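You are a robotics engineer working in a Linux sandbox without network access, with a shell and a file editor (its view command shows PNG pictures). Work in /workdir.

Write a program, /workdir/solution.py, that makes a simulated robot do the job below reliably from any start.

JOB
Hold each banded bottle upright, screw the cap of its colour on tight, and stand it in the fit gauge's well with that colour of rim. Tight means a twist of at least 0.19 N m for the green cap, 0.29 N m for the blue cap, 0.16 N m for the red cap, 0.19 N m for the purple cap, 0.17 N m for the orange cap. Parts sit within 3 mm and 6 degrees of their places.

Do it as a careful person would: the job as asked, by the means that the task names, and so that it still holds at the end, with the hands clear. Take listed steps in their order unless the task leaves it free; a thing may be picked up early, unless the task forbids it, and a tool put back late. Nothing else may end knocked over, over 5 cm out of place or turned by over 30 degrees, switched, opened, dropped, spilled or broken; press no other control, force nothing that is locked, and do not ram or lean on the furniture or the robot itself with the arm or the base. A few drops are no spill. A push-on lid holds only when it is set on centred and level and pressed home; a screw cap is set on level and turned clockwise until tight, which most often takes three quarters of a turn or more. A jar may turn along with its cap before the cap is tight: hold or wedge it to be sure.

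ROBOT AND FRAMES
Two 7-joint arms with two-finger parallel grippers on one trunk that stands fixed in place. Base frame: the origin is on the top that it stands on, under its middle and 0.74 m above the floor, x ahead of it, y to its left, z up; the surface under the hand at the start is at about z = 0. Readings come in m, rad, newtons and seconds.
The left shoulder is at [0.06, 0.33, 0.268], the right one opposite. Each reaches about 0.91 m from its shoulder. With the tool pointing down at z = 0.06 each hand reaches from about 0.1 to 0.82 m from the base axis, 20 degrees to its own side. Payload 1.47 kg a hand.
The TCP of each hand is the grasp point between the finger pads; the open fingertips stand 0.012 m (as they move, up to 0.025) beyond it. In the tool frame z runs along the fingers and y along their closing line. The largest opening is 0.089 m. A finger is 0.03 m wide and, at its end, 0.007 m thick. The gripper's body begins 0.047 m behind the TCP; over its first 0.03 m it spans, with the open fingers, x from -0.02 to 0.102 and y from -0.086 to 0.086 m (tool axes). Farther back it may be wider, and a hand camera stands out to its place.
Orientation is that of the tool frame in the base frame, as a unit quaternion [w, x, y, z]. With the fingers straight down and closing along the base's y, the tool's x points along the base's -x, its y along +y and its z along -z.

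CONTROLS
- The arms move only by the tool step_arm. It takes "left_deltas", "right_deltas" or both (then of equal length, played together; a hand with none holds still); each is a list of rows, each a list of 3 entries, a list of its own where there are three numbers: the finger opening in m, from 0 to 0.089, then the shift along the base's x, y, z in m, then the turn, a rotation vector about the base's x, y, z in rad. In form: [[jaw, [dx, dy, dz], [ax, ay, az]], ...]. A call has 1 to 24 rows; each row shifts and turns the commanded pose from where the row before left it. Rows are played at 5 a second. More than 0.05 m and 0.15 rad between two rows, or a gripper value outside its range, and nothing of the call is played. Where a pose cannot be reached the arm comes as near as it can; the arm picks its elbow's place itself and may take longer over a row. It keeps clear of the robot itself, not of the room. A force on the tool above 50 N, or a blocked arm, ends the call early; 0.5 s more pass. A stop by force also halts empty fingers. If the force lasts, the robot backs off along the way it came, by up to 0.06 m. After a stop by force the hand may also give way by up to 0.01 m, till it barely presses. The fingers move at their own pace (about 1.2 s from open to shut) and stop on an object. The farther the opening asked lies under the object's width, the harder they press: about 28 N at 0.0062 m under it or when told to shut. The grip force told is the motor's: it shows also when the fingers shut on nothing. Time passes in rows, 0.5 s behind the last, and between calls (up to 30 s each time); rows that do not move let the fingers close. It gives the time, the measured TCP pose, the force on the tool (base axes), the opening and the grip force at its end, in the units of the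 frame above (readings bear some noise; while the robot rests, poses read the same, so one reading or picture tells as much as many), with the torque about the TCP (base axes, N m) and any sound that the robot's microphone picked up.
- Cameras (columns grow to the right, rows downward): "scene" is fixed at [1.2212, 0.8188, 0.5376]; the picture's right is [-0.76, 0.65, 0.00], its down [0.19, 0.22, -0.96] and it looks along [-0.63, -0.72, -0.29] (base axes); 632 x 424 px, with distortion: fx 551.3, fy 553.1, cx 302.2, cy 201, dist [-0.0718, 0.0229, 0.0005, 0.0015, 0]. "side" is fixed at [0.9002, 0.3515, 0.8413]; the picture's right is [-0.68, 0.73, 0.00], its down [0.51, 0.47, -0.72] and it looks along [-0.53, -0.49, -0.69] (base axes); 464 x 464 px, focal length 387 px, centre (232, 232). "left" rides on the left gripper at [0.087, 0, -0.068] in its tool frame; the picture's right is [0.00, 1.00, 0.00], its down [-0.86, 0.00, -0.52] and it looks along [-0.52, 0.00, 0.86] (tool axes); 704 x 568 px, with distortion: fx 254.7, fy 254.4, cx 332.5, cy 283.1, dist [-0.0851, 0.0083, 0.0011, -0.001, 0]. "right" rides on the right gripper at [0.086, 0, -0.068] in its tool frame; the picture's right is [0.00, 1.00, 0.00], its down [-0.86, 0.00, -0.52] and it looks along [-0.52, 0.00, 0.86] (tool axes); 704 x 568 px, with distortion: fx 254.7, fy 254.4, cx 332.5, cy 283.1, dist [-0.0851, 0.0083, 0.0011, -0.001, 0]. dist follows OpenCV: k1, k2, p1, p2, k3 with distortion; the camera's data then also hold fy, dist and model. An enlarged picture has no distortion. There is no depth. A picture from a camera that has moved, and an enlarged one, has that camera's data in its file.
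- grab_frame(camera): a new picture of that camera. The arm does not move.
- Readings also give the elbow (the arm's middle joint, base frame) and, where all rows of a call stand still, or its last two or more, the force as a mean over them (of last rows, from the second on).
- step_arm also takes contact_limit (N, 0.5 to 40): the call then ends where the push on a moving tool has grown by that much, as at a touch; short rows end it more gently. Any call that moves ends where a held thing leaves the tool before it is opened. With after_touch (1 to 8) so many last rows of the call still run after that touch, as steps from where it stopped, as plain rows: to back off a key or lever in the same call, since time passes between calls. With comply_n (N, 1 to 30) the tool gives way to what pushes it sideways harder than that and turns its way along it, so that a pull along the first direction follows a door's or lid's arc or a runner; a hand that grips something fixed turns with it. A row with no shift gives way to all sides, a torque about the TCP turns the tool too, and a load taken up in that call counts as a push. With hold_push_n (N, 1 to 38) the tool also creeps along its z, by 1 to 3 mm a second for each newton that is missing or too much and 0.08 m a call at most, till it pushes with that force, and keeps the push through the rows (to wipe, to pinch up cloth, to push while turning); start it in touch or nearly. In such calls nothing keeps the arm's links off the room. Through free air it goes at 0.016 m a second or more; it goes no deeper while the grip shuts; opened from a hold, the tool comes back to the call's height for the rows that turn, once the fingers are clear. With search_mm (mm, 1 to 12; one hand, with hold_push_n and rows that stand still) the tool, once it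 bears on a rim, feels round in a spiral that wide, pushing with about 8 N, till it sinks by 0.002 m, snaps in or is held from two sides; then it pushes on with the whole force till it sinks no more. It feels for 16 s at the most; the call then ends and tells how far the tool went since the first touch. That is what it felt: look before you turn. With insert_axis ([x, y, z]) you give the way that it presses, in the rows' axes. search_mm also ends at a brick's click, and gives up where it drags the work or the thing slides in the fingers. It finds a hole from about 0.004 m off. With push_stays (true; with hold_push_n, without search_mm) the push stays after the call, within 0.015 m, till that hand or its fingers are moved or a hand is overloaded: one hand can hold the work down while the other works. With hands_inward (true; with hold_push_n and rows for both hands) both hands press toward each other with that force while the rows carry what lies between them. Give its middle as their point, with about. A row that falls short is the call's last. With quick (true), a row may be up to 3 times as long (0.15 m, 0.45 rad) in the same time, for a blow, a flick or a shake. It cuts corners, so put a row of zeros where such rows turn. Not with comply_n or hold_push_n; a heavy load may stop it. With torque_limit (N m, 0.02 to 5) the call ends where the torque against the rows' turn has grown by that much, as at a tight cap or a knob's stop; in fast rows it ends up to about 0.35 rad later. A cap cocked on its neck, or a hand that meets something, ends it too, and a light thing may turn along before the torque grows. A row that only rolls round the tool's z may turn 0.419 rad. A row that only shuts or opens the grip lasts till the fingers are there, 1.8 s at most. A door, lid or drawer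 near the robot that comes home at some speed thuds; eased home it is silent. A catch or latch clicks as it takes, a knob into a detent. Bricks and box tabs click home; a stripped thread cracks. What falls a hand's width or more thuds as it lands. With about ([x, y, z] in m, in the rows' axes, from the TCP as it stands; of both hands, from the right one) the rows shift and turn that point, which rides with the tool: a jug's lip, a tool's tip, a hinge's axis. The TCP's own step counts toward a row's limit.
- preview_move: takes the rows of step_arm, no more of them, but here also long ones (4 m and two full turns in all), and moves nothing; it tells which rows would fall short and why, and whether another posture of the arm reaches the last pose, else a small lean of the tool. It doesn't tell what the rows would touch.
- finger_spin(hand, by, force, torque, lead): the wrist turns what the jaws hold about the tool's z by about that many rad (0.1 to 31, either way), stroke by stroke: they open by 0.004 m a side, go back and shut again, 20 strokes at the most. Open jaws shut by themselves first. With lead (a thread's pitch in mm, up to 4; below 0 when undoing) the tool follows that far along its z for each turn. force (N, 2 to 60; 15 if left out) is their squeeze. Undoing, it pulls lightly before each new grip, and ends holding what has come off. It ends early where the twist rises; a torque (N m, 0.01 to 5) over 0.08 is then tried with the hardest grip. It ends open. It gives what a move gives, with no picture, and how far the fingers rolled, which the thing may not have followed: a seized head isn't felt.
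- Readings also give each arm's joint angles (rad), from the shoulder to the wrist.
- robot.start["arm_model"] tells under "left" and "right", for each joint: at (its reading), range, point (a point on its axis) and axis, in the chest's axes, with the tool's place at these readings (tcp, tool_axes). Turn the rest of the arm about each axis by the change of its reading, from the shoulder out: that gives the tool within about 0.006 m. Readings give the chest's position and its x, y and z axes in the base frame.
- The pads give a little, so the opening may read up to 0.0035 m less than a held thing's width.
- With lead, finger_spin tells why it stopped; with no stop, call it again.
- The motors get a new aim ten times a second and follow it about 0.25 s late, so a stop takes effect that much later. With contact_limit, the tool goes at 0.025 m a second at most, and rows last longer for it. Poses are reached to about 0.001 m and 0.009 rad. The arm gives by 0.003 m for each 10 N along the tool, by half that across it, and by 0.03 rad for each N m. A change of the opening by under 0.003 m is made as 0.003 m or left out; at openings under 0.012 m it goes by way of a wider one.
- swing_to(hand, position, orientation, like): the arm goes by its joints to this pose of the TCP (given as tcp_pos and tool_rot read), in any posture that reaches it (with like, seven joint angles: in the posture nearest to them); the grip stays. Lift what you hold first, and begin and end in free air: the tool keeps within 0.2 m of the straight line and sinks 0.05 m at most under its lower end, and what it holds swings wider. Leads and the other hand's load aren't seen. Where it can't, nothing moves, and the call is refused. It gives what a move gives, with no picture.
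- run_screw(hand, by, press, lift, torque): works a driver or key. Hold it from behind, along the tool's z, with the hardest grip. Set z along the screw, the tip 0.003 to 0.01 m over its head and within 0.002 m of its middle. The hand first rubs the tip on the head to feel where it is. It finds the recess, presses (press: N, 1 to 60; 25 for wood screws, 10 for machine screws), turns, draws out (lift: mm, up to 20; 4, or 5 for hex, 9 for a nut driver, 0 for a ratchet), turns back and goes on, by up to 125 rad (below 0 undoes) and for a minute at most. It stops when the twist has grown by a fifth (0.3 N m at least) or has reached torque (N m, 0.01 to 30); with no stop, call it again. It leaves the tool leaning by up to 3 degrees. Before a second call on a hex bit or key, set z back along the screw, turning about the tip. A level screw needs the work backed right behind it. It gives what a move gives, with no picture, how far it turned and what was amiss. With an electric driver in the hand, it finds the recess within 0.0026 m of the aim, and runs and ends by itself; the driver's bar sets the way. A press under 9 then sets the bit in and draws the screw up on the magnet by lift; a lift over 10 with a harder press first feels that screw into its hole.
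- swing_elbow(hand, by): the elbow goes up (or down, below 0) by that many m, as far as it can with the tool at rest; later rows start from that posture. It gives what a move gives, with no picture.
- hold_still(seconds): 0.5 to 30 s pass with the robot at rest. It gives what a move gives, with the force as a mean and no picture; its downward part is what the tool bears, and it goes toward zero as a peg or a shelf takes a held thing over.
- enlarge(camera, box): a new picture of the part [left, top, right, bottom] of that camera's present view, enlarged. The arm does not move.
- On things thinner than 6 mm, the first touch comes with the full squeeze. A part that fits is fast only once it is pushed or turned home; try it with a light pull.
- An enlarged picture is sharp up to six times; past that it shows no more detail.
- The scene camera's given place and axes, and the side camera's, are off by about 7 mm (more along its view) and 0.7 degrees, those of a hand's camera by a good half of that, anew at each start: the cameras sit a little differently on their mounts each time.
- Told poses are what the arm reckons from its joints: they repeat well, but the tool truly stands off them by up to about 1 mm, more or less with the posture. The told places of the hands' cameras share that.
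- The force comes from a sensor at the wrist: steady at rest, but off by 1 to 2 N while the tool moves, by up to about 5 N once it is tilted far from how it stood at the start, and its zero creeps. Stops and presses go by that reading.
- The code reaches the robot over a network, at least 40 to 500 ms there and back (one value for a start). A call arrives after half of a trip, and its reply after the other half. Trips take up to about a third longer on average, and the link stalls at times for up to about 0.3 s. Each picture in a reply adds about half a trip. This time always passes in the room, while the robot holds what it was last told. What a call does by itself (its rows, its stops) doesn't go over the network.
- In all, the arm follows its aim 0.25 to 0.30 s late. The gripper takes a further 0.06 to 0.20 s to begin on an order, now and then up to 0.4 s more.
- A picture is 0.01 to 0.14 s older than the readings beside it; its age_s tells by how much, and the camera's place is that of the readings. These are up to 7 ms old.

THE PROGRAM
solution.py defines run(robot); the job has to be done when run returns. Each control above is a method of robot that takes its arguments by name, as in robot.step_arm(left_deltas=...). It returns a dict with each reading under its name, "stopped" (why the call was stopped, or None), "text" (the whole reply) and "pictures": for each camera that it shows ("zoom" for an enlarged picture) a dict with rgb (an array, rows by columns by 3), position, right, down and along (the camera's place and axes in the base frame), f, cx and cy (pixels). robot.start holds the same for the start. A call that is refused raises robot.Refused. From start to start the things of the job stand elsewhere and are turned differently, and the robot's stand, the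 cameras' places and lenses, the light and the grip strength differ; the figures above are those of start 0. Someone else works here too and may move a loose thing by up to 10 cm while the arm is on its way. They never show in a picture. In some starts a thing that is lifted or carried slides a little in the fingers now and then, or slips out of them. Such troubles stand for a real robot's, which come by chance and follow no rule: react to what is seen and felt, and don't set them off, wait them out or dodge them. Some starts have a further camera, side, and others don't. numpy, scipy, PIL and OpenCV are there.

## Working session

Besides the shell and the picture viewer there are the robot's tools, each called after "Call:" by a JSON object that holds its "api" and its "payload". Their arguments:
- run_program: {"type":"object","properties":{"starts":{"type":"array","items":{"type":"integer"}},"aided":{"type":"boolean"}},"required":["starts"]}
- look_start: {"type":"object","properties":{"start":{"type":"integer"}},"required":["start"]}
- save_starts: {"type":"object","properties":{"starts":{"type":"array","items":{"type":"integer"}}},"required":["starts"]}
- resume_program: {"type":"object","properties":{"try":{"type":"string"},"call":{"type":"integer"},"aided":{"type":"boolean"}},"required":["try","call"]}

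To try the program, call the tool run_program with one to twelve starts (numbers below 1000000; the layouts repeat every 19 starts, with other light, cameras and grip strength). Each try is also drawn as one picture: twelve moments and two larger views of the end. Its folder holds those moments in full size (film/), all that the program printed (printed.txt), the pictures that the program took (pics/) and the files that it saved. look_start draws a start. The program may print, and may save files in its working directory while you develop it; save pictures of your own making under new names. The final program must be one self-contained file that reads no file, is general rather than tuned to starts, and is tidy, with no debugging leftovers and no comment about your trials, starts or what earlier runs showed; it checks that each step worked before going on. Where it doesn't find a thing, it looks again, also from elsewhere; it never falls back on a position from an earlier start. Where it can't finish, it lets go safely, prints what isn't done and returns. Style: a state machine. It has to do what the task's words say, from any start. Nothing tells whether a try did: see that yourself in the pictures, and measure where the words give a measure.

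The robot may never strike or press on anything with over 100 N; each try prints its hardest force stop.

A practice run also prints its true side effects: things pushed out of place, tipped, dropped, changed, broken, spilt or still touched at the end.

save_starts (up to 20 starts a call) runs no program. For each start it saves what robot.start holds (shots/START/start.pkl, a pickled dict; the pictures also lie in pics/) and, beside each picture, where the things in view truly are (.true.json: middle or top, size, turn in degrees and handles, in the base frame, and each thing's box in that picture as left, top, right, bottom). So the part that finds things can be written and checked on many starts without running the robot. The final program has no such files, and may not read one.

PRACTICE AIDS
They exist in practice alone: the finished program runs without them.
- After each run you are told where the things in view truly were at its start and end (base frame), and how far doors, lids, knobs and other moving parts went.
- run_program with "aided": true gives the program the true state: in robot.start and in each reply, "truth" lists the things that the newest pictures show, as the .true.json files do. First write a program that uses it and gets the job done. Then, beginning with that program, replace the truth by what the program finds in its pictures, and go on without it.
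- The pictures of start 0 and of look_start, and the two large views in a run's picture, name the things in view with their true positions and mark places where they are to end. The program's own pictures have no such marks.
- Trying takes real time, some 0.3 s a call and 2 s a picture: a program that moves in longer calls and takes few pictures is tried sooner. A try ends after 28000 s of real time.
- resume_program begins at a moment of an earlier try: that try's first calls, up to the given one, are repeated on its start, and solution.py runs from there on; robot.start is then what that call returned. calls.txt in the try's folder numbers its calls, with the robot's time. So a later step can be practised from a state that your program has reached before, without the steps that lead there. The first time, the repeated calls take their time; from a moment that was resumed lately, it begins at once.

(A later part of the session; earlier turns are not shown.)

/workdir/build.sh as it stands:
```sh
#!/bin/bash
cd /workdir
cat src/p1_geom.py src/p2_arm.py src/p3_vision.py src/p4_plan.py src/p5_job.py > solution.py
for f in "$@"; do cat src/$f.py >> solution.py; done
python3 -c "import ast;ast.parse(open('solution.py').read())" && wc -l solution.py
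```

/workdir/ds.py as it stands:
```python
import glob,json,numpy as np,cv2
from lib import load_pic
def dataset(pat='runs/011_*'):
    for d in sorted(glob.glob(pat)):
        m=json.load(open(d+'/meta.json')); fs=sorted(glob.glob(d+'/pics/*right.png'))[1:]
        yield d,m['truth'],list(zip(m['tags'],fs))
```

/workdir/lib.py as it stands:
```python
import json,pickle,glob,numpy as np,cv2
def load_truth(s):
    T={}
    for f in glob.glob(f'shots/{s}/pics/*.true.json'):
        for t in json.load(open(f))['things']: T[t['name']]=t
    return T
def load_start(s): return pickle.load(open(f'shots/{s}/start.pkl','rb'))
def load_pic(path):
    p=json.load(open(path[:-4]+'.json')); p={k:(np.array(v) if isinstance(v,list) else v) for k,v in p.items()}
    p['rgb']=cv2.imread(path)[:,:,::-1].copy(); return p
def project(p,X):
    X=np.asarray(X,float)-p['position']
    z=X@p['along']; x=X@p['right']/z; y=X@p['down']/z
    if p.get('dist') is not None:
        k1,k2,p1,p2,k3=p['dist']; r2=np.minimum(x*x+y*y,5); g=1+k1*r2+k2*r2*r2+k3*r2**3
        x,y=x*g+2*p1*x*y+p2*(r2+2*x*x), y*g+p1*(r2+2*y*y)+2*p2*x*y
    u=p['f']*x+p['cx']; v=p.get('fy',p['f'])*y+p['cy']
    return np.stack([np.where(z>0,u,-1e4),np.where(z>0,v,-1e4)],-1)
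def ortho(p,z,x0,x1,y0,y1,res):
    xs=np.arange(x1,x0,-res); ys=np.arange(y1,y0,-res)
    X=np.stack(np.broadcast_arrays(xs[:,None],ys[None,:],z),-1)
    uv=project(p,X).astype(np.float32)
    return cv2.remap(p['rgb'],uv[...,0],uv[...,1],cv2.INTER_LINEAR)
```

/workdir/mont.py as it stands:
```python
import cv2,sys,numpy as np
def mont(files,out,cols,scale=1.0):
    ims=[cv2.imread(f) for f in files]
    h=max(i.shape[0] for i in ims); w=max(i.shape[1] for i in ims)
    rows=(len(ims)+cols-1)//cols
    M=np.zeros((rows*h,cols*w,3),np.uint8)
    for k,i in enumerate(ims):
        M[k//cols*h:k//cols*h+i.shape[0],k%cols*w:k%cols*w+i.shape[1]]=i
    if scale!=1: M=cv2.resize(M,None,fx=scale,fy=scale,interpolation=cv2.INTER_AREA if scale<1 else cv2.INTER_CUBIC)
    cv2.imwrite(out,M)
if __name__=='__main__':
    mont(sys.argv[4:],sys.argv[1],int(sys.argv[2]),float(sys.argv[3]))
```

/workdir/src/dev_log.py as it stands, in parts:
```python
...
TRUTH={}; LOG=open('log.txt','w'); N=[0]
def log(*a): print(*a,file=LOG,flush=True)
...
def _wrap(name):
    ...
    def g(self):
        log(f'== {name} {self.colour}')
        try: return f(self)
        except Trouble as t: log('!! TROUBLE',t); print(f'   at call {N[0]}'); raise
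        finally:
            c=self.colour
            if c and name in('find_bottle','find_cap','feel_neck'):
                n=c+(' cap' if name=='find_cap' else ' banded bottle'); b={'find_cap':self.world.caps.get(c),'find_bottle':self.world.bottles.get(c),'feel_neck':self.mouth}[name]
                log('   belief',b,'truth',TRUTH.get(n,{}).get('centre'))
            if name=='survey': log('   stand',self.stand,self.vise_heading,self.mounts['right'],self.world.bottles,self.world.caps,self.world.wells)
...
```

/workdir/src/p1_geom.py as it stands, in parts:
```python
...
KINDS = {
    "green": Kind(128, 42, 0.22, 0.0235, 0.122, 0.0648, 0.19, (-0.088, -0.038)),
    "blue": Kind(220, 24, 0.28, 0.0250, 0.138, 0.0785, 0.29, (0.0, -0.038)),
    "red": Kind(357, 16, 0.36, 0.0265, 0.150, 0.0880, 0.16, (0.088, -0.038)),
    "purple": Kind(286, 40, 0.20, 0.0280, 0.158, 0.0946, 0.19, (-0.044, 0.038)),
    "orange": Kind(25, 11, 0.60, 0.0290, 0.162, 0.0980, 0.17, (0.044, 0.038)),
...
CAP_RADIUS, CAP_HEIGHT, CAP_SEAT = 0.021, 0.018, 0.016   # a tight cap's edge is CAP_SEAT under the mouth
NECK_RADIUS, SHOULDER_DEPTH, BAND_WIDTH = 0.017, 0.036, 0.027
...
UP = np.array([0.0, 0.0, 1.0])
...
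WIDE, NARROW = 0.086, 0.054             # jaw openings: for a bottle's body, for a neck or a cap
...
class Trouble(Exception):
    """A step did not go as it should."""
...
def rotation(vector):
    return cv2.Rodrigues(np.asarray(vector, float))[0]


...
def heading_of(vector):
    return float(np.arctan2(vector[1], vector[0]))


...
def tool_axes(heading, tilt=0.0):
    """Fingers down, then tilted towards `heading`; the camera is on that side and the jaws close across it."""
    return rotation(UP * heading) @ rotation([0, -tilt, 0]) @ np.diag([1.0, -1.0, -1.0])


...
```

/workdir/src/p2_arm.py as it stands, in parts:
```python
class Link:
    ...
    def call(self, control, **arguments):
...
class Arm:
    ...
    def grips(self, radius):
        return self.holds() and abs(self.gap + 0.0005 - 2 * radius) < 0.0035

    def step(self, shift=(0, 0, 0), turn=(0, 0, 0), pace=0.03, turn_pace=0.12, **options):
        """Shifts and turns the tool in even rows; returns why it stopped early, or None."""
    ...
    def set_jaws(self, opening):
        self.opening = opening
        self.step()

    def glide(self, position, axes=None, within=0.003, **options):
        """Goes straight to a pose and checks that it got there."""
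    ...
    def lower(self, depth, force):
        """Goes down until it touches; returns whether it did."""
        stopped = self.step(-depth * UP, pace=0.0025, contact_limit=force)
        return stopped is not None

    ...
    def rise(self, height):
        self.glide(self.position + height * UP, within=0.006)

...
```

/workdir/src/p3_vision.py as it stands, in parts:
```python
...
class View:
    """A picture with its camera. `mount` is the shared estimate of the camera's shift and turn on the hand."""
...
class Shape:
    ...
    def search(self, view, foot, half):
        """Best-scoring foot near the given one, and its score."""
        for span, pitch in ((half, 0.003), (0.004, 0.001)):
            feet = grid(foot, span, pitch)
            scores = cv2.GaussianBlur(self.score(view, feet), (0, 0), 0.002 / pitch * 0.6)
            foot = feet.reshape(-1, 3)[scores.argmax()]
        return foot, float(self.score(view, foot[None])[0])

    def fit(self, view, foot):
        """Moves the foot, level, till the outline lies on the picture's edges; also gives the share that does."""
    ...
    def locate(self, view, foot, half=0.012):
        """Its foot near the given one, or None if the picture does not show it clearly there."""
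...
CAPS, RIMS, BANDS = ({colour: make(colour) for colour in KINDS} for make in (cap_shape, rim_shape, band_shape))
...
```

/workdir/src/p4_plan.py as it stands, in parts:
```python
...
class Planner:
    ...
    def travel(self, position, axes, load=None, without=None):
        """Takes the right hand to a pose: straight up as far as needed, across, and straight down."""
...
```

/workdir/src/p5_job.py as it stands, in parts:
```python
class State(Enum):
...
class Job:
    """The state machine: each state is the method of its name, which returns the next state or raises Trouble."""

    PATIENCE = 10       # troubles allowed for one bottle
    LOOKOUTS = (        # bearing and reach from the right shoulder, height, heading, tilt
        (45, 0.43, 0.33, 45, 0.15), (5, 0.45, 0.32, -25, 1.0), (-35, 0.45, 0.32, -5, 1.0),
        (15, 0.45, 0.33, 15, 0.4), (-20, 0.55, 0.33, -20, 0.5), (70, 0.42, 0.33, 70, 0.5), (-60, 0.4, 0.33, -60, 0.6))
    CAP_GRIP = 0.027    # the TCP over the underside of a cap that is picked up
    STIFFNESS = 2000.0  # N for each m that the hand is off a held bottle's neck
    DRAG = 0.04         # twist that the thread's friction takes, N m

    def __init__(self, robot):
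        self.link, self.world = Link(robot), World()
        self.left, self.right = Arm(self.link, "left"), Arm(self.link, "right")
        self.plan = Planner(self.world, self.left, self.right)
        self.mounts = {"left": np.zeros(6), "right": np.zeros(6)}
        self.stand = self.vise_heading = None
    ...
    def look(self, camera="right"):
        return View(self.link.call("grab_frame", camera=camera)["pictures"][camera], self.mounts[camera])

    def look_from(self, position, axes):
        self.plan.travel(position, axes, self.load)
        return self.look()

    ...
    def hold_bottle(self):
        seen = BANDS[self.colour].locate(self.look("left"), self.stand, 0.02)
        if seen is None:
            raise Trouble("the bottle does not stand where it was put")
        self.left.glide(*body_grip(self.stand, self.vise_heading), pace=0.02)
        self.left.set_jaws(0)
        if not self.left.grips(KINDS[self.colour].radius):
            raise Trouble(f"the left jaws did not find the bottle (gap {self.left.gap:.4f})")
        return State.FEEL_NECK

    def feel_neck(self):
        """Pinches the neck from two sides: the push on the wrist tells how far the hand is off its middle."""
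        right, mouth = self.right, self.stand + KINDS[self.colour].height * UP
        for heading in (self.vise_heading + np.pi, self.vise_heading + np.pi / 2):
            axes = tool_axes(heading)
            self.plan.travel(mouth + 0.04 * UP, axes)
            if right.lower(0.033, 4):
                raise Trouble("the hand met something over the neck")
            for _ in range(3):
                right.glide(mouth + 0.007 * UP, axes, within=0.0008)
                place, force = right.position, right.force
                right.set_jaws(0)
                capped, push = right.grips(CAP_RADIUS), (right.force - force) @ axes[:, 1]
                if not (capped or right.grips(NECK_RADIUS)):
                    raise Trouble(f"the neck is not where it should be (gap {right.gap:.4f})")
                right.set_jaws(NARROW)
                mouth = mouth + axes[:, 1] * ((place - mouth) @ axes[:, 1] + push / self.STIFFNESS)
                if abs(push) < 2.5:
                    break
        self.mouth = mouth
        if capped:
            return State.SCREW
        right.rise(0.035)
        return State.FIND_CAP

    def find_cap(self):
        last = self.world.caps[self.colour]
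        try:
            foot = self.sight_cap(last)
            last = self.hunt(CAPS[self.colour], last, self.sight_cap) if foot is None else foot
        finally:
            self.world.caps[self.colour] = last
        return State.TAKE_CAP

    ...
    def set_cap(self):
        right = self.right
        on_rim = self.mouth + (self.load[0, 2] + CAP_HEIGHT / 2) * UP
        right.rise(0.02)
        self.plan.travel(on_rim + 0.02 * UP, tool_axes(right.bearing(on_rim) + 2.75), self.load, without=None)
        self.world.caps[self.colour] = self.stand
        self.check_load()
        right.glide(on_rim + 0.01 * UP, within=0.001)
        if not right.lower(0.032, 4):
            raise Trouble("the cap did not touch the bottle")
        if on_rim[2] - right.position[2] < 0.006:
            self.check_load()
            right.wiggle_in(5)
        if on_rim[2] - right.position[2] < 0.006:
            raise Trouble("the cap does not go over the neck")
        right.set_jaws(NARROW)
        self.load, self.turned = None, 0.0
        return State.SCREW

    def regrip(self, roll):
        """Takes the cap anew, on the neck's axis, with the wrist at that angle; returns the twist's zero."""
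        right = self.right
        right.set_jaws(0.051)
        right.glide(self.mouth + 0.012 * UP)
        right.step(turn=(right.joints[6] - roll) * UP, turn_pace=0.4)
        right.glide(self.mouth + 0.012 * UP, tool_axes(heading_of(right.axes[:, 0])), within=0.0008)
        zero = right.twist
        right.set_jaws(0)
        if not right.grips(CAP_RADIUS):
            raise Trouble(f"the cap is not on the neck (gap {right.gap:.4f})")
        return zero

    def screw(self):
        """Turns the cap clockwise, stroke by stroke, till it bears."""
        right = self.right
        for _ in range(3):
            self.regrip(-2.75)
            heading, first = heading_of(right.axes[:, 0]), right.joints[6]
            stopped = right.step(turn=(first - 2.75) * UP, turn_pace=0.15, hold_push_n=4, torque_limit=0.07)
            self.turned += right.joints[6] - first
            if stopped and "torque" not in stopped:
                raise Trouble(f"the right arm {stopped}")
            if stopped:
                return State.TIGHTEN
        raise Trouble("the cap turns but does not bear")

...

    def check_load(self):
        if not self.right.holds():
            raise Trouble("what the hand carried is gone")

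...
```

```bash
cd /workdir && grep -n "belief\|TROUBLE\|stand \[" runs/012_start*/log.txt | cut -c1-200; awk '/== find_bottle blue/,/== choose blue/' runs/012_start10/log.txt | cut -c1-190
```

```text
runs/012_start0/log.txt:46:   stand [0.366 0.084 0.   ] -2.356194490192345 [ 0.0014 -0.0044 -0.0066 -0.0058 -0.0001 -0.0048] {'green': array([ 0.586, -0.28 ,  0.002]), 'blue': array([ 0.654, -0.232,  
runs/012_start0/log.txt:53:   belief [ 0.5193 -0.4763  0.002 ] truth [0.517, -0.477, 0.079]
runs/012_start0/log.txt:90:   belief [0.3663 0.0839 0.158 ] truth [0.366, 0.084, 0.079]
runs/012_start0/log.txt:95:   belief [0.2339 0.1037 0.004 ] truth [0.233, 0.103, 0.013]
runs/012_start0/log.txt:163:   belief [ 0.5562 -0.3559  0.002 ] truth [0.559, -0.357, 0.079]
runs/012_start0/log.txt:202:   belief [0.3679 0.0861 0.15  ] truth [0.368, 0.086, 0.075]
runs/012_start0/log.txt:207:   belief [0.2741 0.0465 0.004 ] truth [0.273, 0.046, 0.013]
runs/012_start0/log.txt:271:   belief [ 0.5832 -0.2766  0.002 ] truth [0.585, -0.278, 0.065]
runs/012_start0/log.txt:308:   belief [0.3662 0.0848 0.122 ] truth [0.367, 0.085, 0.061]
runs/012_start0/log.txt:313:   belief [0.1751 0.0627 0.004 ] truth [0.174, 0.062, 0.013]
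runs/012_start0/log.txt:379:   belief [ 0.6537 -0.2347  0.002 ] truth [0.654, -0.235, 0.069]
runs/012_start0/log.txt:415:   belief [0.3655 0.0843 0.138 ] truth [0.366, 0.084, 0.069]
runs/012_start0/log.txt:420:   belief [0.1942 0.1613 0.004 ] truth [0.193, 0.161, 0.013]
runs/012_start0/log.txt:486:   belief [ 0.7001 -0.4313  0.002 ] truth [0.698, -0.432, 0.085]
runs/012_start0/log.txt:506:!! TROUBLE the bottle does not stand where it was put
runs/012_start0/log.txt:518:   belief [0.3678 0.0841 0.002 ] truth [0.366, 0.082, 0.081]
runs/012_start0/log.txt:560:   belief [0.3637 0.0821 0.162 ] truth [0.364, 0.082, 0.081]
runs/012_start0/log.txt:565:   belief [0.1349 0.12   0.004 ] truth [0.134, 0.119, 0.013]
runs/012_start10/log.txt:46:   stand [ 0.502 -0.084  0.   ] -2.007128639793479 [-0.0015  0.0016 -0.003   0.002  -0.0049  0.0033] {'green': array([ 0.726, -0.42 ,  0.002]), 'blue': array([ 0.798, -0.58
runs/012_start10/log.txt:54:   belief [ 0.638  -0.6039  0.002 ] truth [0.64, -0.604, 0.079]
runs/012_start10/log.txt:98:   belief [ 0.5033 -0.0829  0.158 ] truth [0.503, -0.082, 0.079]
runs/012_start10/log.txt:103:   belief [ 0.3276 -0.0263  0.004 ] truth [0.328, -0.026, 0.013]
runs/012_start10/log.txt:170:   belief [ 0.728  -0.4202  0.002 ] truth [0.726, -0.419, 0.065]
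runs/012_start10/log.txt:207:   belief [ 0.5027 -0.0857  0.122 ] truth [0.502, -0.086, 0.061]
runs/012_start10/log.txt:212:   belief [ 0.2853 -0.0844  0.004 ] truth [0.285, -0.084, 0.013]
runs/012_start10/log.txt:280:   belief [ 0.7469 -0.5126  0.002 ] truth [0.747, -0.512, 0.085]
runs/012_start10/log.txt:318:   belief [ 0.5016 -0.0847  0.162 ] truth [0.502, -0.085, 0.081]
runs/012_start10/log.txt:323:   belief [ 0.2287 -0.0433  0.004 ] truth [0.229, -0.042, 0.013]
runs/012_start10/log.txt:387:   belief [ 0.7981 -0.5859  0.002 ] truth [0.797, -0.585, 0.073]
runs/012_start10/log.txt:424:   belief [ 0.5018 -0.0844  0.138 ] truth [0.502, -0.086, 0.069]
runs/012_start10/log.txt:429:   belief [0.2715 0.0151 0.004 ] truth [0.271, 0.016, 0.013]
runs/012_start10/log.txt:494:   belief [ 0.8929 -0.4793  0.002 ] truth [0.894, -0.479, 0.075]
runs/012_start10/log.txt:533:   belief [ 0.5027 -0.0838  0.15  ] truth [0.503, -0.084, 0.075]
runs/012_start10/log.txt:538:   belief [ 0.3844 -0.0673  0.004 ] truth [0.384, -0.067, 0.013]
== find_bottle blue
  333 [639] step_ r [ 0.563  -0.2371  0.2382] [-0.4 -0.1 -0.5] Tz 0.0 gap 0.0536 j7 0.00   
  334 [641] swing r [ 0.6406 -0.3613  0.2122] [-0.9 -0.1 -0.8] Tz 0.0 gap 0.0536 j7 -0.07   
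  335 [643] swing r [ 0.6155 -0.5209  0.2385] [-0.5  0.4 -0.5] Tz -0.03 gap 0.0536 j7 -0.08   
  336 [645] step_ r [ 0.6167 -0.5207  0.1846] [-0.4  0.6 -0.7] Tz -0.06 gap 0.0536 j7 -0.02   
  337 pic right
   belief [ 0.7981 -0.5859  0.002 ] truth [0.797, -0.585, 0.073]
== take_bottle blue
  338 [647] step_ r [ 0.6163 -0.5199  0.2111] [-0.6  0.6 -0.8] Tz -0.07 gap 0.0536 j7 -0.03   
  339 [649] swing r [ 0.7335 -0.5564  0.2098] [-0.8  0.2 -0.7] Tz -0.01 gap 0.0536 j7 0.00   
  340 [651] swing r [ 0.7939 -0.5845  0.2101] [-0.7  0.1 -0.6] Tz 0.0 gap 0.0536 j7 -0.01   
  341 [652] step_ r [ 0.7924 -0.5844  0.2105] [ 0.   0.2 -0.3] Tz -0.02 gap 0.0536 j7 -0.00   
  342 [654] step_ r [ 0.7943 -0.5843  0.1865] [-0.4  0.  -0.4] Tz 0.01 gap 0.0536 j7 -0.01   
  343 [658] step_ r [ 0.7935 -0.5841  0.1496] [-0.4  0.2 -0.5] Tz -0.01 gap 0.0536 j7 -0.02 {'contact_limit': 4}  
  344 [660] step_ r [ 0.7937 -0.5842  0.1511] [-0.6  0.2  1.9] Tz -0.01 gap 0.0347 j7 -0.02   
== stand_bottle blue
  345 [661] step_ r [ 0.7941 -0.5841  0.1691] [-0.3  0.4 -0.9] Tz -0.03 gap 0.0347 j7 -0.01   
  346 [663] step_ r [ 0.7934 -0.5839  0.2101] [-0.4  0.  -0.6] Tz 0.0 gap 0.0347 j7 -0.01   
  347 [665] swing r [ 0.7156 -0.2733  0.2344] [-0.7 -0.4 -0.7] Tz 0.01 gap 0.0347 j7 -0.02   
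  348 [667] swing r [ 0.4971 -0.0863  0.2095] [-0.5  0.  -0.1] Tz -0.03 gap 0.0347 j7 0.01   
  349 [668] step_ r [ 0.4978 -0.0865  0.168 ] [-0.5  0.  -0.5] Tz -0.01 gap 0.0347 j7 -0.01   
  350 [671] step_ r [ 0.4983 -0.0865  0.1472] [-0.1  0.3  0.4] Tz -0.04 gap 0.0347 j7 -0.01 {'contact_limit': 3} stopped in row 11 (right hand): the force on the tool changed by as much as w
  351 [672] step_ r [ 0.4984 -0.0868  0.1471] [-0.6  0.1 -0.3] Tz -0.03 gap 0.0541 j7 -0.01   
  352 [674] step_ r [ 0.4983 -0.0864  0.1982] [-0.1  0.4 -0.1] Tz -0.04 gap 0.0541 j7 -0.01   
== hold_bottle blue
  353 pic left
  354 [676] step_ l [ 0.5058 -0.0758  0.0665] [0.8 1.  1.1] Tz -0.06 gap 0.0856 j7 -2.19   
  355 [679] step_ l [ 0.5054 -0.076   0.0666] [0.7 0.7 1.1] Tz -0.05 gap 0.0493 j7 -2.19   
== feel_neck blue
  356 [681] swing r [ 0.5022 -0.0844  0.1977] [-0.2  0.  -0.4] Tz 0.0 gap 0.0541 j7 -0.63   
  357 [682] step_ r [ 0.5012 -0.0841  0.1785] [-0.7  0.3 -0.8] Tz 0.0 gap 0.0541 j7 -0.63   
  358 [686] step_ r [ 0.502  -0.0837  0.1443] [-0.3 -0.1 -0.2] Tz 0.01 gap 0.0541 j7 -0.63 {'contact_limit': 4}  
  359 [687] step_ r [ 0.502  -0.0838  0.1456] [-0.3 -0.3  0.3] Tz 0.0 gap 0.0541 j7 -0.61   
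  360 [688] step_ r [ 0.5022 -0.0839  0.1454] [0.1 0.  0.6] Tz 0.03 gap 0.0347 j7 -0.61   
  361 [690] step_ r [ 0.5019 -0.0837  0.1452] [-0.2  0.1  0. ] Tz 0.01 gap 0.0541 j7 -0.61   
  362 [691] step_ r [ 0.502  -0.0838  0.1774] [-0.3 -0.3 -0.3] Tz 0.0 gap 0.0541 j7 -0.61   
  363 [694] swing r [ 0.5021 -0.084   0.178 ] [-0.5 -0.1 -0.4] Tz 0.0 gap 0.0541 j7 0.93   
  364 [695] step_ r [ 0.5019 -0.0839  0.178 ] [-0.3  0.1 -0.3] Tz -0.01 gap 0.0541 j7 0.94   
  365 [699] step_ r [ 0.5017 -0.0842  0.1445] [-0.3  0.2 -0.2] Tz -0.01 gap 0.0541 j7 0.95 {'contact_limit': 4}  
  366 [700] step_ r [ 0.5022 -0.0835  0.145 ] [-0.5 -0.1 -0.1] Tz -0.02 gap 0.0541 j7 0.95   
  367 [702] step_ r [ 0.5019 -0.0845  0.1448] [-0.9 -2.1  0.4] Tz -0.1 gap 0.0347 j7 0.94   
  368 [703] step_ r [ 0.5022 -0.0834  0.1447] [-0.7  0.  -0.3] Tz 0.0 gap 0.0541 j7 0.95   
  369 [705] step_ r [ 0.5024 -0.0835  0.1797] [-0.2  0.1 -0.2] Tz 0.0 gap 0.0541 j7 0.95   
   belief [ 0.5018 -0.0844  0.138 ] truth [0.502, -0.086, 0.069]
== find_cap blue
  370 [707] swing r [0.2709 0.015  0.1796] [ 0.1  0.2 -0.2] Tz 0.0 gap 0.0541 j7 -0.01   
  371 [708] step_ r [0.2727 0.0156 0.091 ] [-0.3 -0.2 -0.1] Tz 0.0 gap 0.0541 j7 0.01   
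  372 pic right
   belief [0.2715 0.0151 0.004 ] truth [0.271, 0.016, 0.013]
== take_cap blue
  373 [710] step_ r [0.2712 0.0149 0.0564] [-0.5 -0.3  0. ] Tz 0.0 gap 0.0541 j7 0.02   
  374 [713] step_ r [0.2709 0.0152 0.0307] [-0.2 -0.2 -0.1] Tz 0.0 gap 0.0541 j7 0.03 {'contact_limit': 4}  
  375 [715] step_ r [0.271  0.0151 0.0307] [-0.4 -0.2  0.5] Tz -0.02 gap 0.0413 j7 0.02   
== set_cap blue
  376 [716] step_ r [0.2709 0.0151 0.0504] [ 0.1 -0.1  0. ] Tz -0.01 gap 0.0413 j7 0.01   
  377 [718] step_ r [0.271  0.0153 0.2056] [-0.1  0.1  0.2] Tz 0.0 gap 0.0413 j7 0.01   
  378 [722] swing r [ 0.5025 -0.0849  0.2052] [-0.3 -0.3 -0.4] Tz -0.01 gap 0.0413 j7 -2.75   
  379 [724] step_ r [ 0.5016 -0.0841  0.1841] [-0.1  0.5  0.2] Tz -0.02 gap 0.0413 j7 -2.75   
  380 [725] step_ r [ 0.5013 -0.0843  0.1744] [-0.4  0.1 -0.3] Tz 0.0 gap 0.0413 j7 -2.75   
  381 [727] step_ r [ 0.5012 -0.0841  0.165 ] [0.  0.  0.4] Tz -0.01 gap 0.0413 j7 -2.75 {'contact_limit': 4} stopped in row 6 (right hand): the force on the tool changed by as much as was a
  382 [732] step_ r [ 0.5017 -0.0858  0.1545] [0.  0.1 0.4] Tz 0.0 gap 0.0413 j7 -2.75 {'hold_push_n': 5, 'search_mm': 5} stopped in row 4 (right hand): it sank and bears again, or is held f
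  383 [733] step_ r [ 0.5018 -0.0858  0.1545] [-0.5  0.1 -0.2] Tz 0.01 gap 0.0544 j7 -2.75   
== screw blue
  384 [735] step_ r [ 0.5018 -0.0858  0.1545] [-0.4  0.  -0.2] Tz 0.0 gap 0.0512 j7 -2.75   
  385 [736] step_ r [ 0.5018 -0.0845  0.1498] [0.  0.1 0. ] Tz -0.01 gap 0.0512 j7 -2.75   
  386 [737] step_ r [ 0.5018 -0.0845  0.1498] [-0.1  0.2 -0.2] Tz -0.01 gap 0.0512 j7 -2.75   
  387 [738] step_ r [ 0.5018 -0.0845  0.1498] [-0.1  0.1 -0.1] Tz 0.0 gap 0.0512 j7 -2.75   
  388 [740] step_ r [ 0.5022 -0.0849  0.1501] [-0.5 -2.7  0.4] Tz 0.0 gap 0.0413 j7 -2.75   
  389 [750] step_ r [ 0.502  -0.0844  0.1479] [-2.3 -2.5  3.9] Tz 0.03 gap 0.0413 j7 0.77 {'hold_push_n': 4, 'torque_limit': 0.07}  
  390 [753] step_ r [ 0.5025 -0.0849  0.1469] [-1.9 -2.4  3.9] Tz 0.03 gap 0.0413 j7 2.66 {'hold_push_n': 4, 'torque_limit': 0.07}  
  391 [756] step_ r [ 0.5018 -0.085   0.1469] [-0.5  0.  -0.3] Tz -0.01 gap 0.0512 j7 2.67   
  392 [757] step_ r [ 0.5017 -0.084   0.1481] [-0.4  0.1 -0.1] Tz -0.01 gap 0.0512 j7 2.67   
  393 [760] step_ r [ 0.5018 -0.0841  0.1483] [-0.5  0.2 -0.3] Tz -0.01 gap 0.0512 j7 -2.66   
  394 [761] step_ r [ 0.5017 -0.0842  0.1507] [-0.3 -0.1 -0.6] Tz 0.01 gap 0.0512 j7 -2.65   
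  395 [764] step_ r [ 0.5022 -0.0846  0.1507] [-0.6 -2.2  0.3] Tz 0.0 gap 0.0413 j7 -2.65   
  396 [769] step_ r [ 0.5021 -0.0849  0.1493] [-0.3 -0.9  0.2] Tz -0.13 gap 0.0413 j7 -0.77 {'hold_push_n': 4, 'torque_limit': 0.07} stopped in row 14 (right hand): the torque grew by the am
== tighten blue
  397 [770] step_ r [ 0.5021 -0.0846  0.1492] [-0.1 -0.1 -0.3] Tz -0.01 gap 0.0512 j7 -0.77   
  398 [772] step_ r [ 0.502  -0.0847  0.1504] [-0.2 -0.2 -0.3] Tz -0.02 gap 0.0512 j7 -0.77   
  399 [773] step_ r [ 0.5019 -0.0844  0.1502] [-0.3 -0.3 -0.5] Tz -0.01 gap 0.0512 j7 -0.40   
  400 [774] step_ r [ 0.5018 -0.0843  0.1502] [-0.2  0.1 -0.1] Tz -0.01 gap 0.0512 j7 -0.40   
  401 [776] step_ r [ 0.5019 -0.0846  0.1504] [ 0.  -0.3 -0.4] Tz 0.0 gap 0.0416 j7 -0.40   
  402 [777] step_ r [ 0.5019 -0.0845  0.1503] [-0.2  0.  -0.5] Tz 0.15 gap 0.0416 j7 -0.36   
  403 [778] step_ r [ 0.5018 -0.0845  0.1503] [-0.1 -0.4 -0.1] Tz 0.18 gap 0.0416 j7 -0.31   
  404 [779] step_ r [ 0.5017 -0.0844  0.1503] [-0.5 -0.5 -0.1] Tz 0.25 gap 0.0416 j7 -0.26   
  405 [780] step_ r [ 0.5016 -0.0844  0.1503] [-0.4 -0.1 -0.1] Tz 0.31 gap 0.0416 j7 -0.21   
  406 [782] step_ r [ 0.5016 -0.0844  0.1503] [-0.3 -0.2 -0.1] Tz 0.29 gap 0.0416 j7 -0.21   
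  407 [783] step_ r [ 0.5016 -0.0844  0.1503] [-0.7 -0.2 -0.3] Tz 0.37 gap 0.0416 j7 -0.17   
  408 [784] step_ r [ 0.5016 -0.0844  0.1503] [-0.6 -0.4  0. ] Tz 0.36 gap 0.0416 j7 -0.17   
  409 [785] step_ r [ 0.5015 -0.0844  0.1502] [-0.5 -0.1 -0.2] Tz 0.42 gap 0.0416 j7 -0.12   
  410 [786] step_ r [ 0.5015 -0.0844  0.1502] [-0.5 -0.4 -0.3] Tz 0.41 gap 0.0416 j7 -0.12   
  411 [788] step_ l [ 0.5063 -0.0746  0.0667] [0.1 0.6 1. ] Tz 0.02 gap 0.0861 j7 -2.18   
  412 [789] step_ l [0.5435 0.006  0.0712] [0.2 0.7 0.9] Tz 0.01 gap 0.0861 j7 -2.16   
== stow blue
  413 [790] step_ r [ 0.5017 -0.0843  0.1698] [-0.1  0.1 -0.3] Tz 0.0 gap 0.0416 j7 -0.10   
  414 [793] step_ r [ 0.5018 -0.0845  0.3489] [-0.4 -0.1 -0.5] Tz -0.01 gap 0.0416 j7 -0.10   
  415 [795] swing r [ 0.5959 -0.3179  0.3494] [-0.6  0.  -0.4] Tz 0.0 gap 0.0416 j7 0.52   
  416 [797] step_ r [ 0.5954 -0.3172  0.2291] [-0.6  0.2 -0.4] Tz -0.01 gap 0.0416 j7 0.52   
  417 pic right
  418 [798] step_ r [ 0.5957 -0.3176  0.2147] [-0.5 -0.3 -0.2] Tz -0.01 gap 0.0416 j7 0.53   
  419 [800] step_ r [ 0.5945 -0.3164  0.2145] [-0.7 -0.1 -0.2] Tz -0.01 gap 0.0416 j7 0.53   
  420 [805] step_ r [ 0.5946 -0.3163  0.1645] [-0.9 -0.4  0.6] Tz -0.01 gap 0.0416 j7 0.52 {'contact_limit': 5} stopped in row 24 (right hand): the force on the tool changed by as much as wa
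  421 [807] step_ r [ 0.5943 -0.3173  0.1641] [-0.3 -0.4 -0.1] Tz -0.01 gap 0.0536 j7 0.52   
  422 [808] step_ r [ 0.5939 -0.3173  0.214 ] [-0.5 -0.1 -0.6] Tz -0.01 gap 0.0536 j7 0.52   
  423 pic right
== choose blue
```

View /workdir/runs/012_start0/film.png

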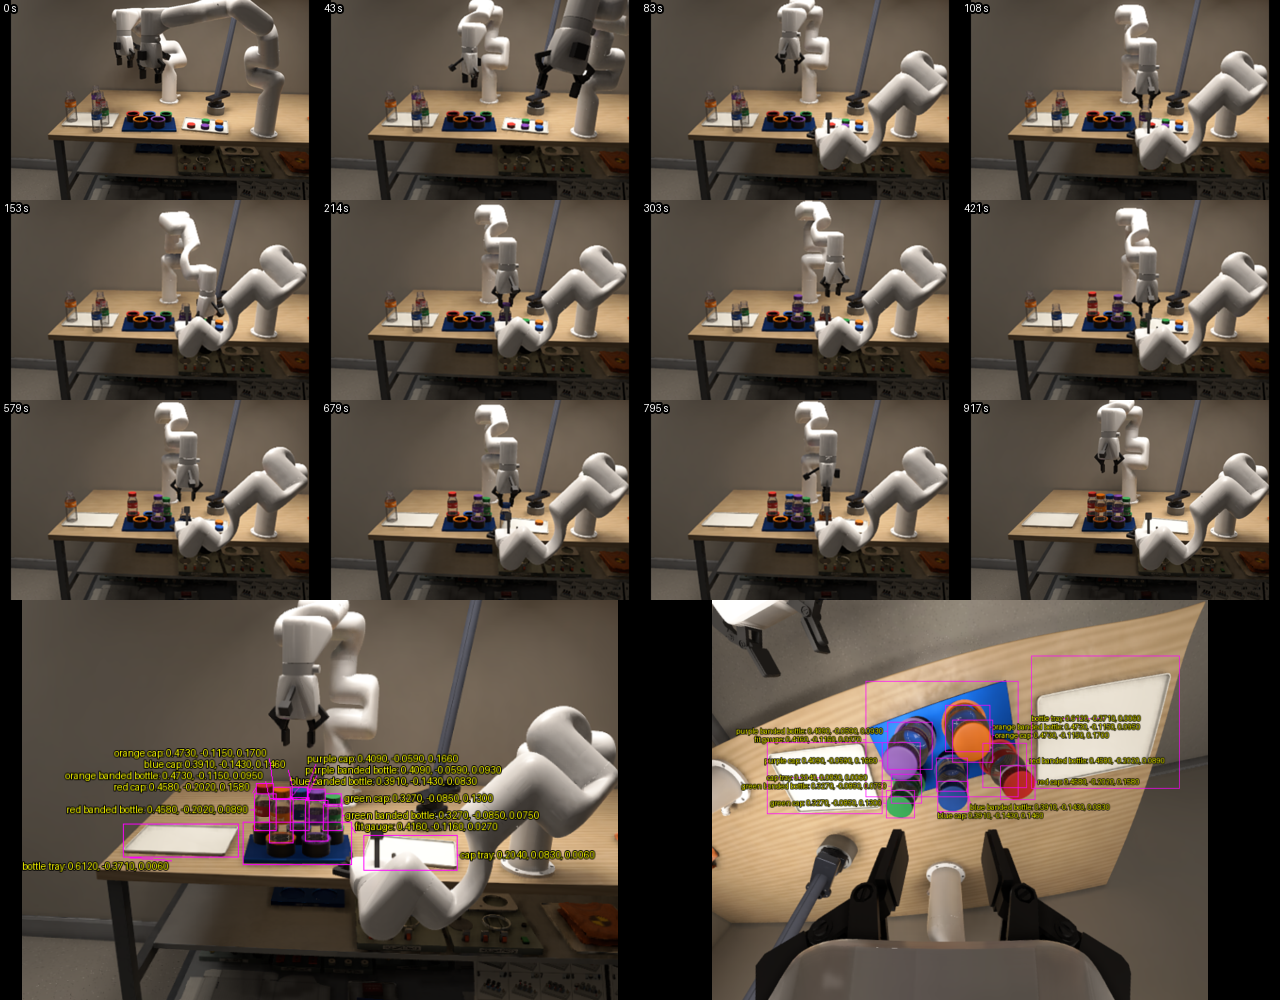

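```bash
cd /workdir && ls runs/012_start0/pics/*left.png runs/012_start10/pics/*left.png; python3 mont.py v/m.png 4 0.6 $(ls runs/012_start0/pics/*left.png | tail -n +2) $(ls runs/012_start10/pics/*left.png | tail -n +2)
cat > v6.py <<'E'
exec(open('src/p1_geom.py').read()); exec(open('src/p3_vision.py').read())
from ds import *
import re,sys
np.set_printoptions(precision=1,suppress=True,linewidth=220)
for d in sorted(glob.glob(sys.argv[1])):
    L=open(d+'/log.txt').read(); st=np.array(re.search(r'stand \[(.*?)\]',L)[1].split(),float)
    cols=re.findall(r'== hold_bottle (\w+)',L); o=[]
    for c,f in zip(cols,sorted(glob.glob(d+'/pics/*left.png'))[1:]):
        v=View(load_pic(f),np.zeros(6)); f0,sc=BANDS[c].search(v,st,.02); f1,sh=BANDS[c].fit(v,f0); e=rotation(-heading_of(v.position-st)*UP)
        o.append(f'{c[0]} {sc:.2f} {sh:.2f} {(e@(f0-st))[:2]*1000}')
    print(d,*o)
E
python3 v6.py 'runs/012_*'
```

```text
runs/012_start0/pics/000_left.png
runs/012_start0/pics/078_left.png
runs/012_start0/pics/188_left.png
runs/012_start0/pics/291_left.png
runs/012_start0/pics/389_left.png
runs/012_start0/pics/487_left.png
runs/012_start0/pics/510_left.png
runs/012_start10/pics/000_left.png
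runs/012_start10/pics/083_left.png
runs/012_start10/pics/199_left.png
runs/012_start10/pics/303_left.png
runs/012_start10/pics/399_left.png
runs/012_start10/pics/495_left.png
runs/012_start0 p 0.78 0.71 [-2.9 -5.6] r 0.74 0.69 [-1.4 -2.8] g 0.89 0.81 [-2.1 -3.5] b 0.77 0.85 [-2.1 -4.9] o 0.79 0.00 [-4.3 -4.2] o 0.78 0.69 [-6.4 -3.5]
runs/012_start10 p 0.70 0.75 [-5.9 -1.6] g 0.77 0.85 [-5.8  0.6] o 0.71 0.73 [-6.8 -2.1] b 0.72 0.88 [-10.3  -1.6] r 0.71 0.79 [-5.  -3.4]
```

View /workdir/v/m.png

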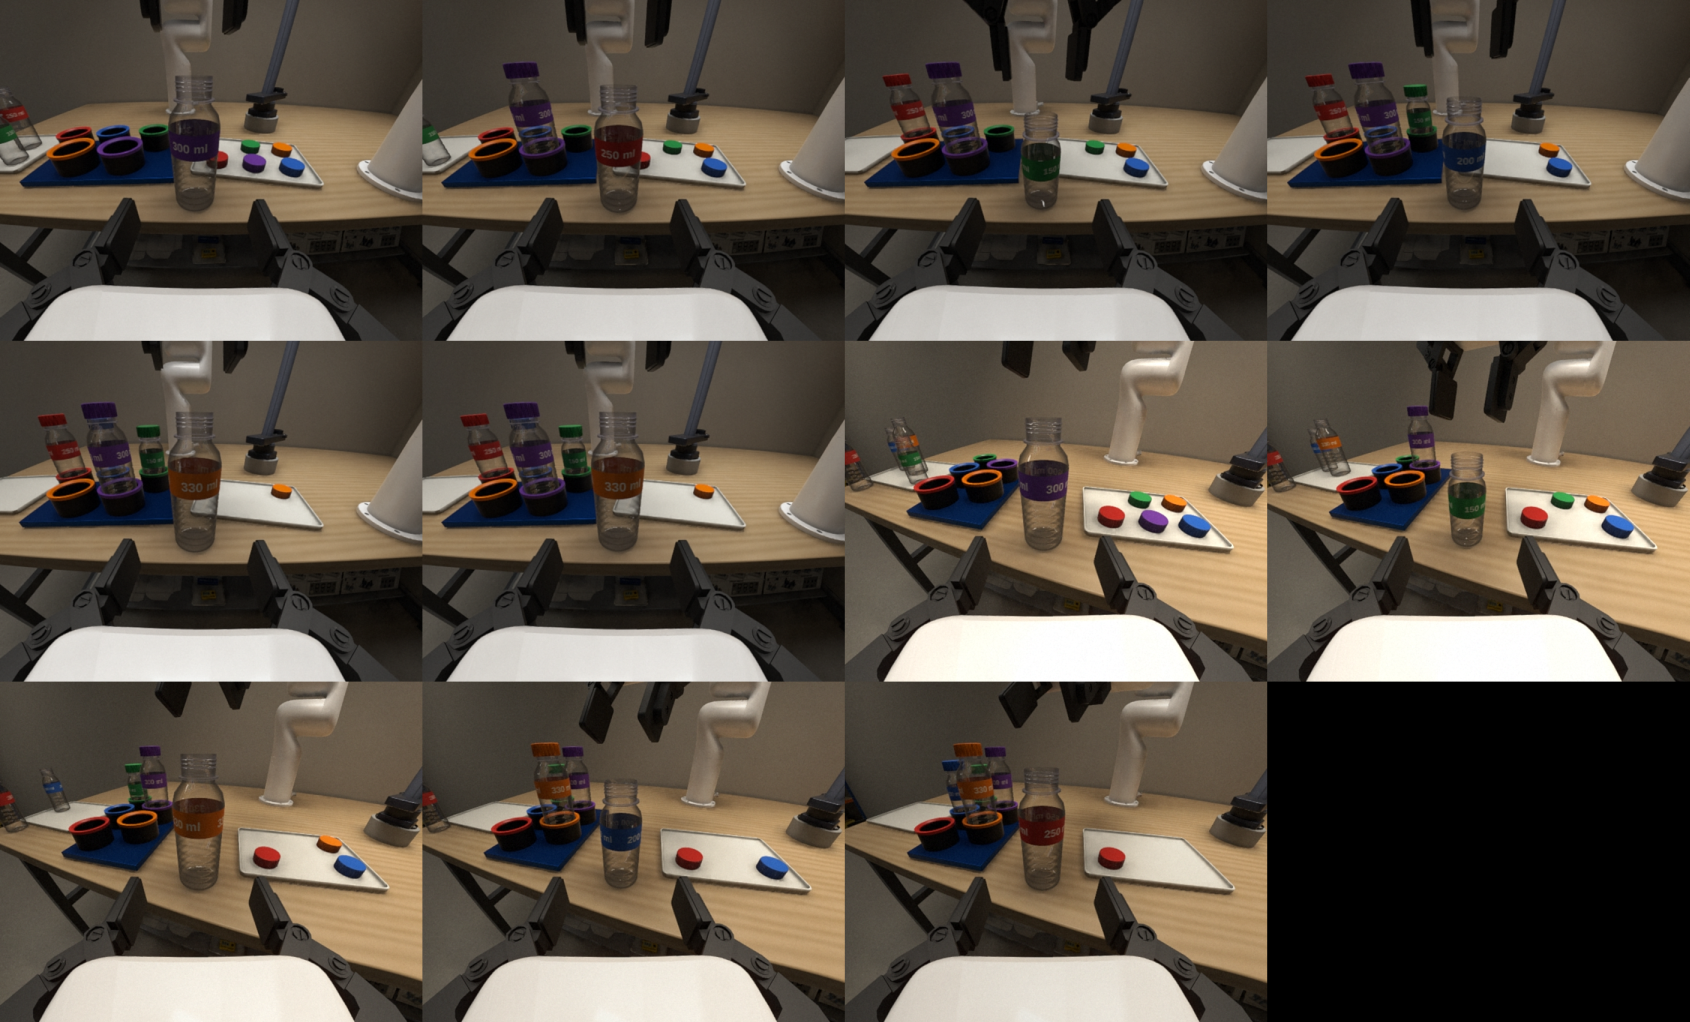

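```bash
cd /workdir && python3 - <<'E'
s=open('src/p5_job.py').read()
s=s.replace('''        seen = BANDS[self.colour].locate(self.look("left"), self.stand, 0.02)
        if seen is None:
''','''        if BANDS[self.colour].search(self.look("left"), self.stand, 0.015)[1] < 0.45:
''')
s=s.replace("STIFFNESS = 2000.0","STIFFNESS = 1400.0")
a=s.index("    def feel_neck"); b=s.index("    def find_cap")
s=s[:a]+'''    def feel_neck(self):
        """Pinches the neck from two sides, to learn where it is and whether its cap is on."""
        right, self.mouth = self.right, self.stand + KINDS[self.colour].height * UP
        for heading in (self.vise_heading + np.pi, self.vise_heading + np.pi / 2):
            self.plan.travel(self.mouth + 0.04 * UP, tool_axes(heading))
            if right.lower(0.033, 4):
                raise Trouble("the hand met something over the neck")
            for _ in range(3):
                right.glide(self.mouth + 0.007 * UP, tool_axes(heading), within=0.001)
                off, capped = self.pinch(), right.grips(CAP_RADIUS)
                if not (capped or right.grips(NECK_RADIUS)):
                    raise Trouble(f"the neck is not where it should be (gap {right.gap:.4f})")
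                right.set_jaws(NARROW)
                if off < 0.0015:
                    break
        if capped:
            return State.SCREW
        right.rise(0.035)
        return State.FIND_CAP

'''+s[b:]
a=s.index("    def regrip"); b=s.index("    def screw")
s=s[:a]+s[b:]
s=s.replace('''    def check_load(self):''','''    def pinch(self):
        """Shuts the right jaws on the held bottle's top. The push on the wrist tells how far they were off its axis."""
        right = self.right
        place, force, across = right.position, right.force, right.axes[:, 1] * [1, 1, 0]
        right.set_jaws(0)
        off = np.clip((right.force - force) @ across / self.STIFFNESS, -0.004, 0.004)
        self.mouth = self.mouth + across * ((place - self.mouth) @ across + off)
        return abs(off)

    def regrip(self, roll):
        """Takes the cap anew, on the neck's axis, with the wrist at that angle; returns the twist's zero."""
        right = self.right
        right.set_jaws(0.051)
        right.step(self.mouth + 0.012 * UP - right.position, (right.joints[6] - roll) * UP, turn_pace=0.14)
        axes = tool_axes(heading_of(right.axes[:, 0]))
        right.glide(self.mouth + 0.012 * UP, axes, within=0.001)
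        zero = right.twist
        if self.pinch() > 0.001:
            right.glide(self.mouth + 0.012 * UP, axes)
        if not right.grips(CAP_RADIUS):
            raise Trouble(f"the cap is not on the neck (gap {right.gap:.4f})")
        return zero

    def check_load(self):''')
s=s.replace("        right.step(self.mouth + 0.012 * UP - right.position, (right.joints[6] - roll) * UP, turn_pace=0.14)\n","        right.glide(self.mouth + 0.012 * UP)\n        right.step(turn=(right.joints[6] - roll) * UP, turn_pace=0.4)\n")
s=s.replace("heading, first = heading_of(right.axes[:, 0]), right.joints[6]","first = right.joints[6]")
s=s.replace(", self.load, without=None)",", self.load)")
open('src/p5_job.py','w').write(s)
s=open('src/dev_log.py').read()
s=s.replace("except Trouble as t: log('!! TROUBLE',t); print(f'   at call {N[0]}'); raise","""except Trouble as t:
            log('!! TROUBLE',t); print(f'   at call {N[0]}')
            for cam in('scene','right','left'): self.link.call('grab_frame',camera=cam)
            for n in(f'{self.colour} cap',f'{self.colour} banded bottle'): log('!!  ',TRUTH.get(n))
            raise""")
open('src/dev_log.py','w').write(s)
E
./build.sh dev_log
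```

```text
1207 solution.py
```

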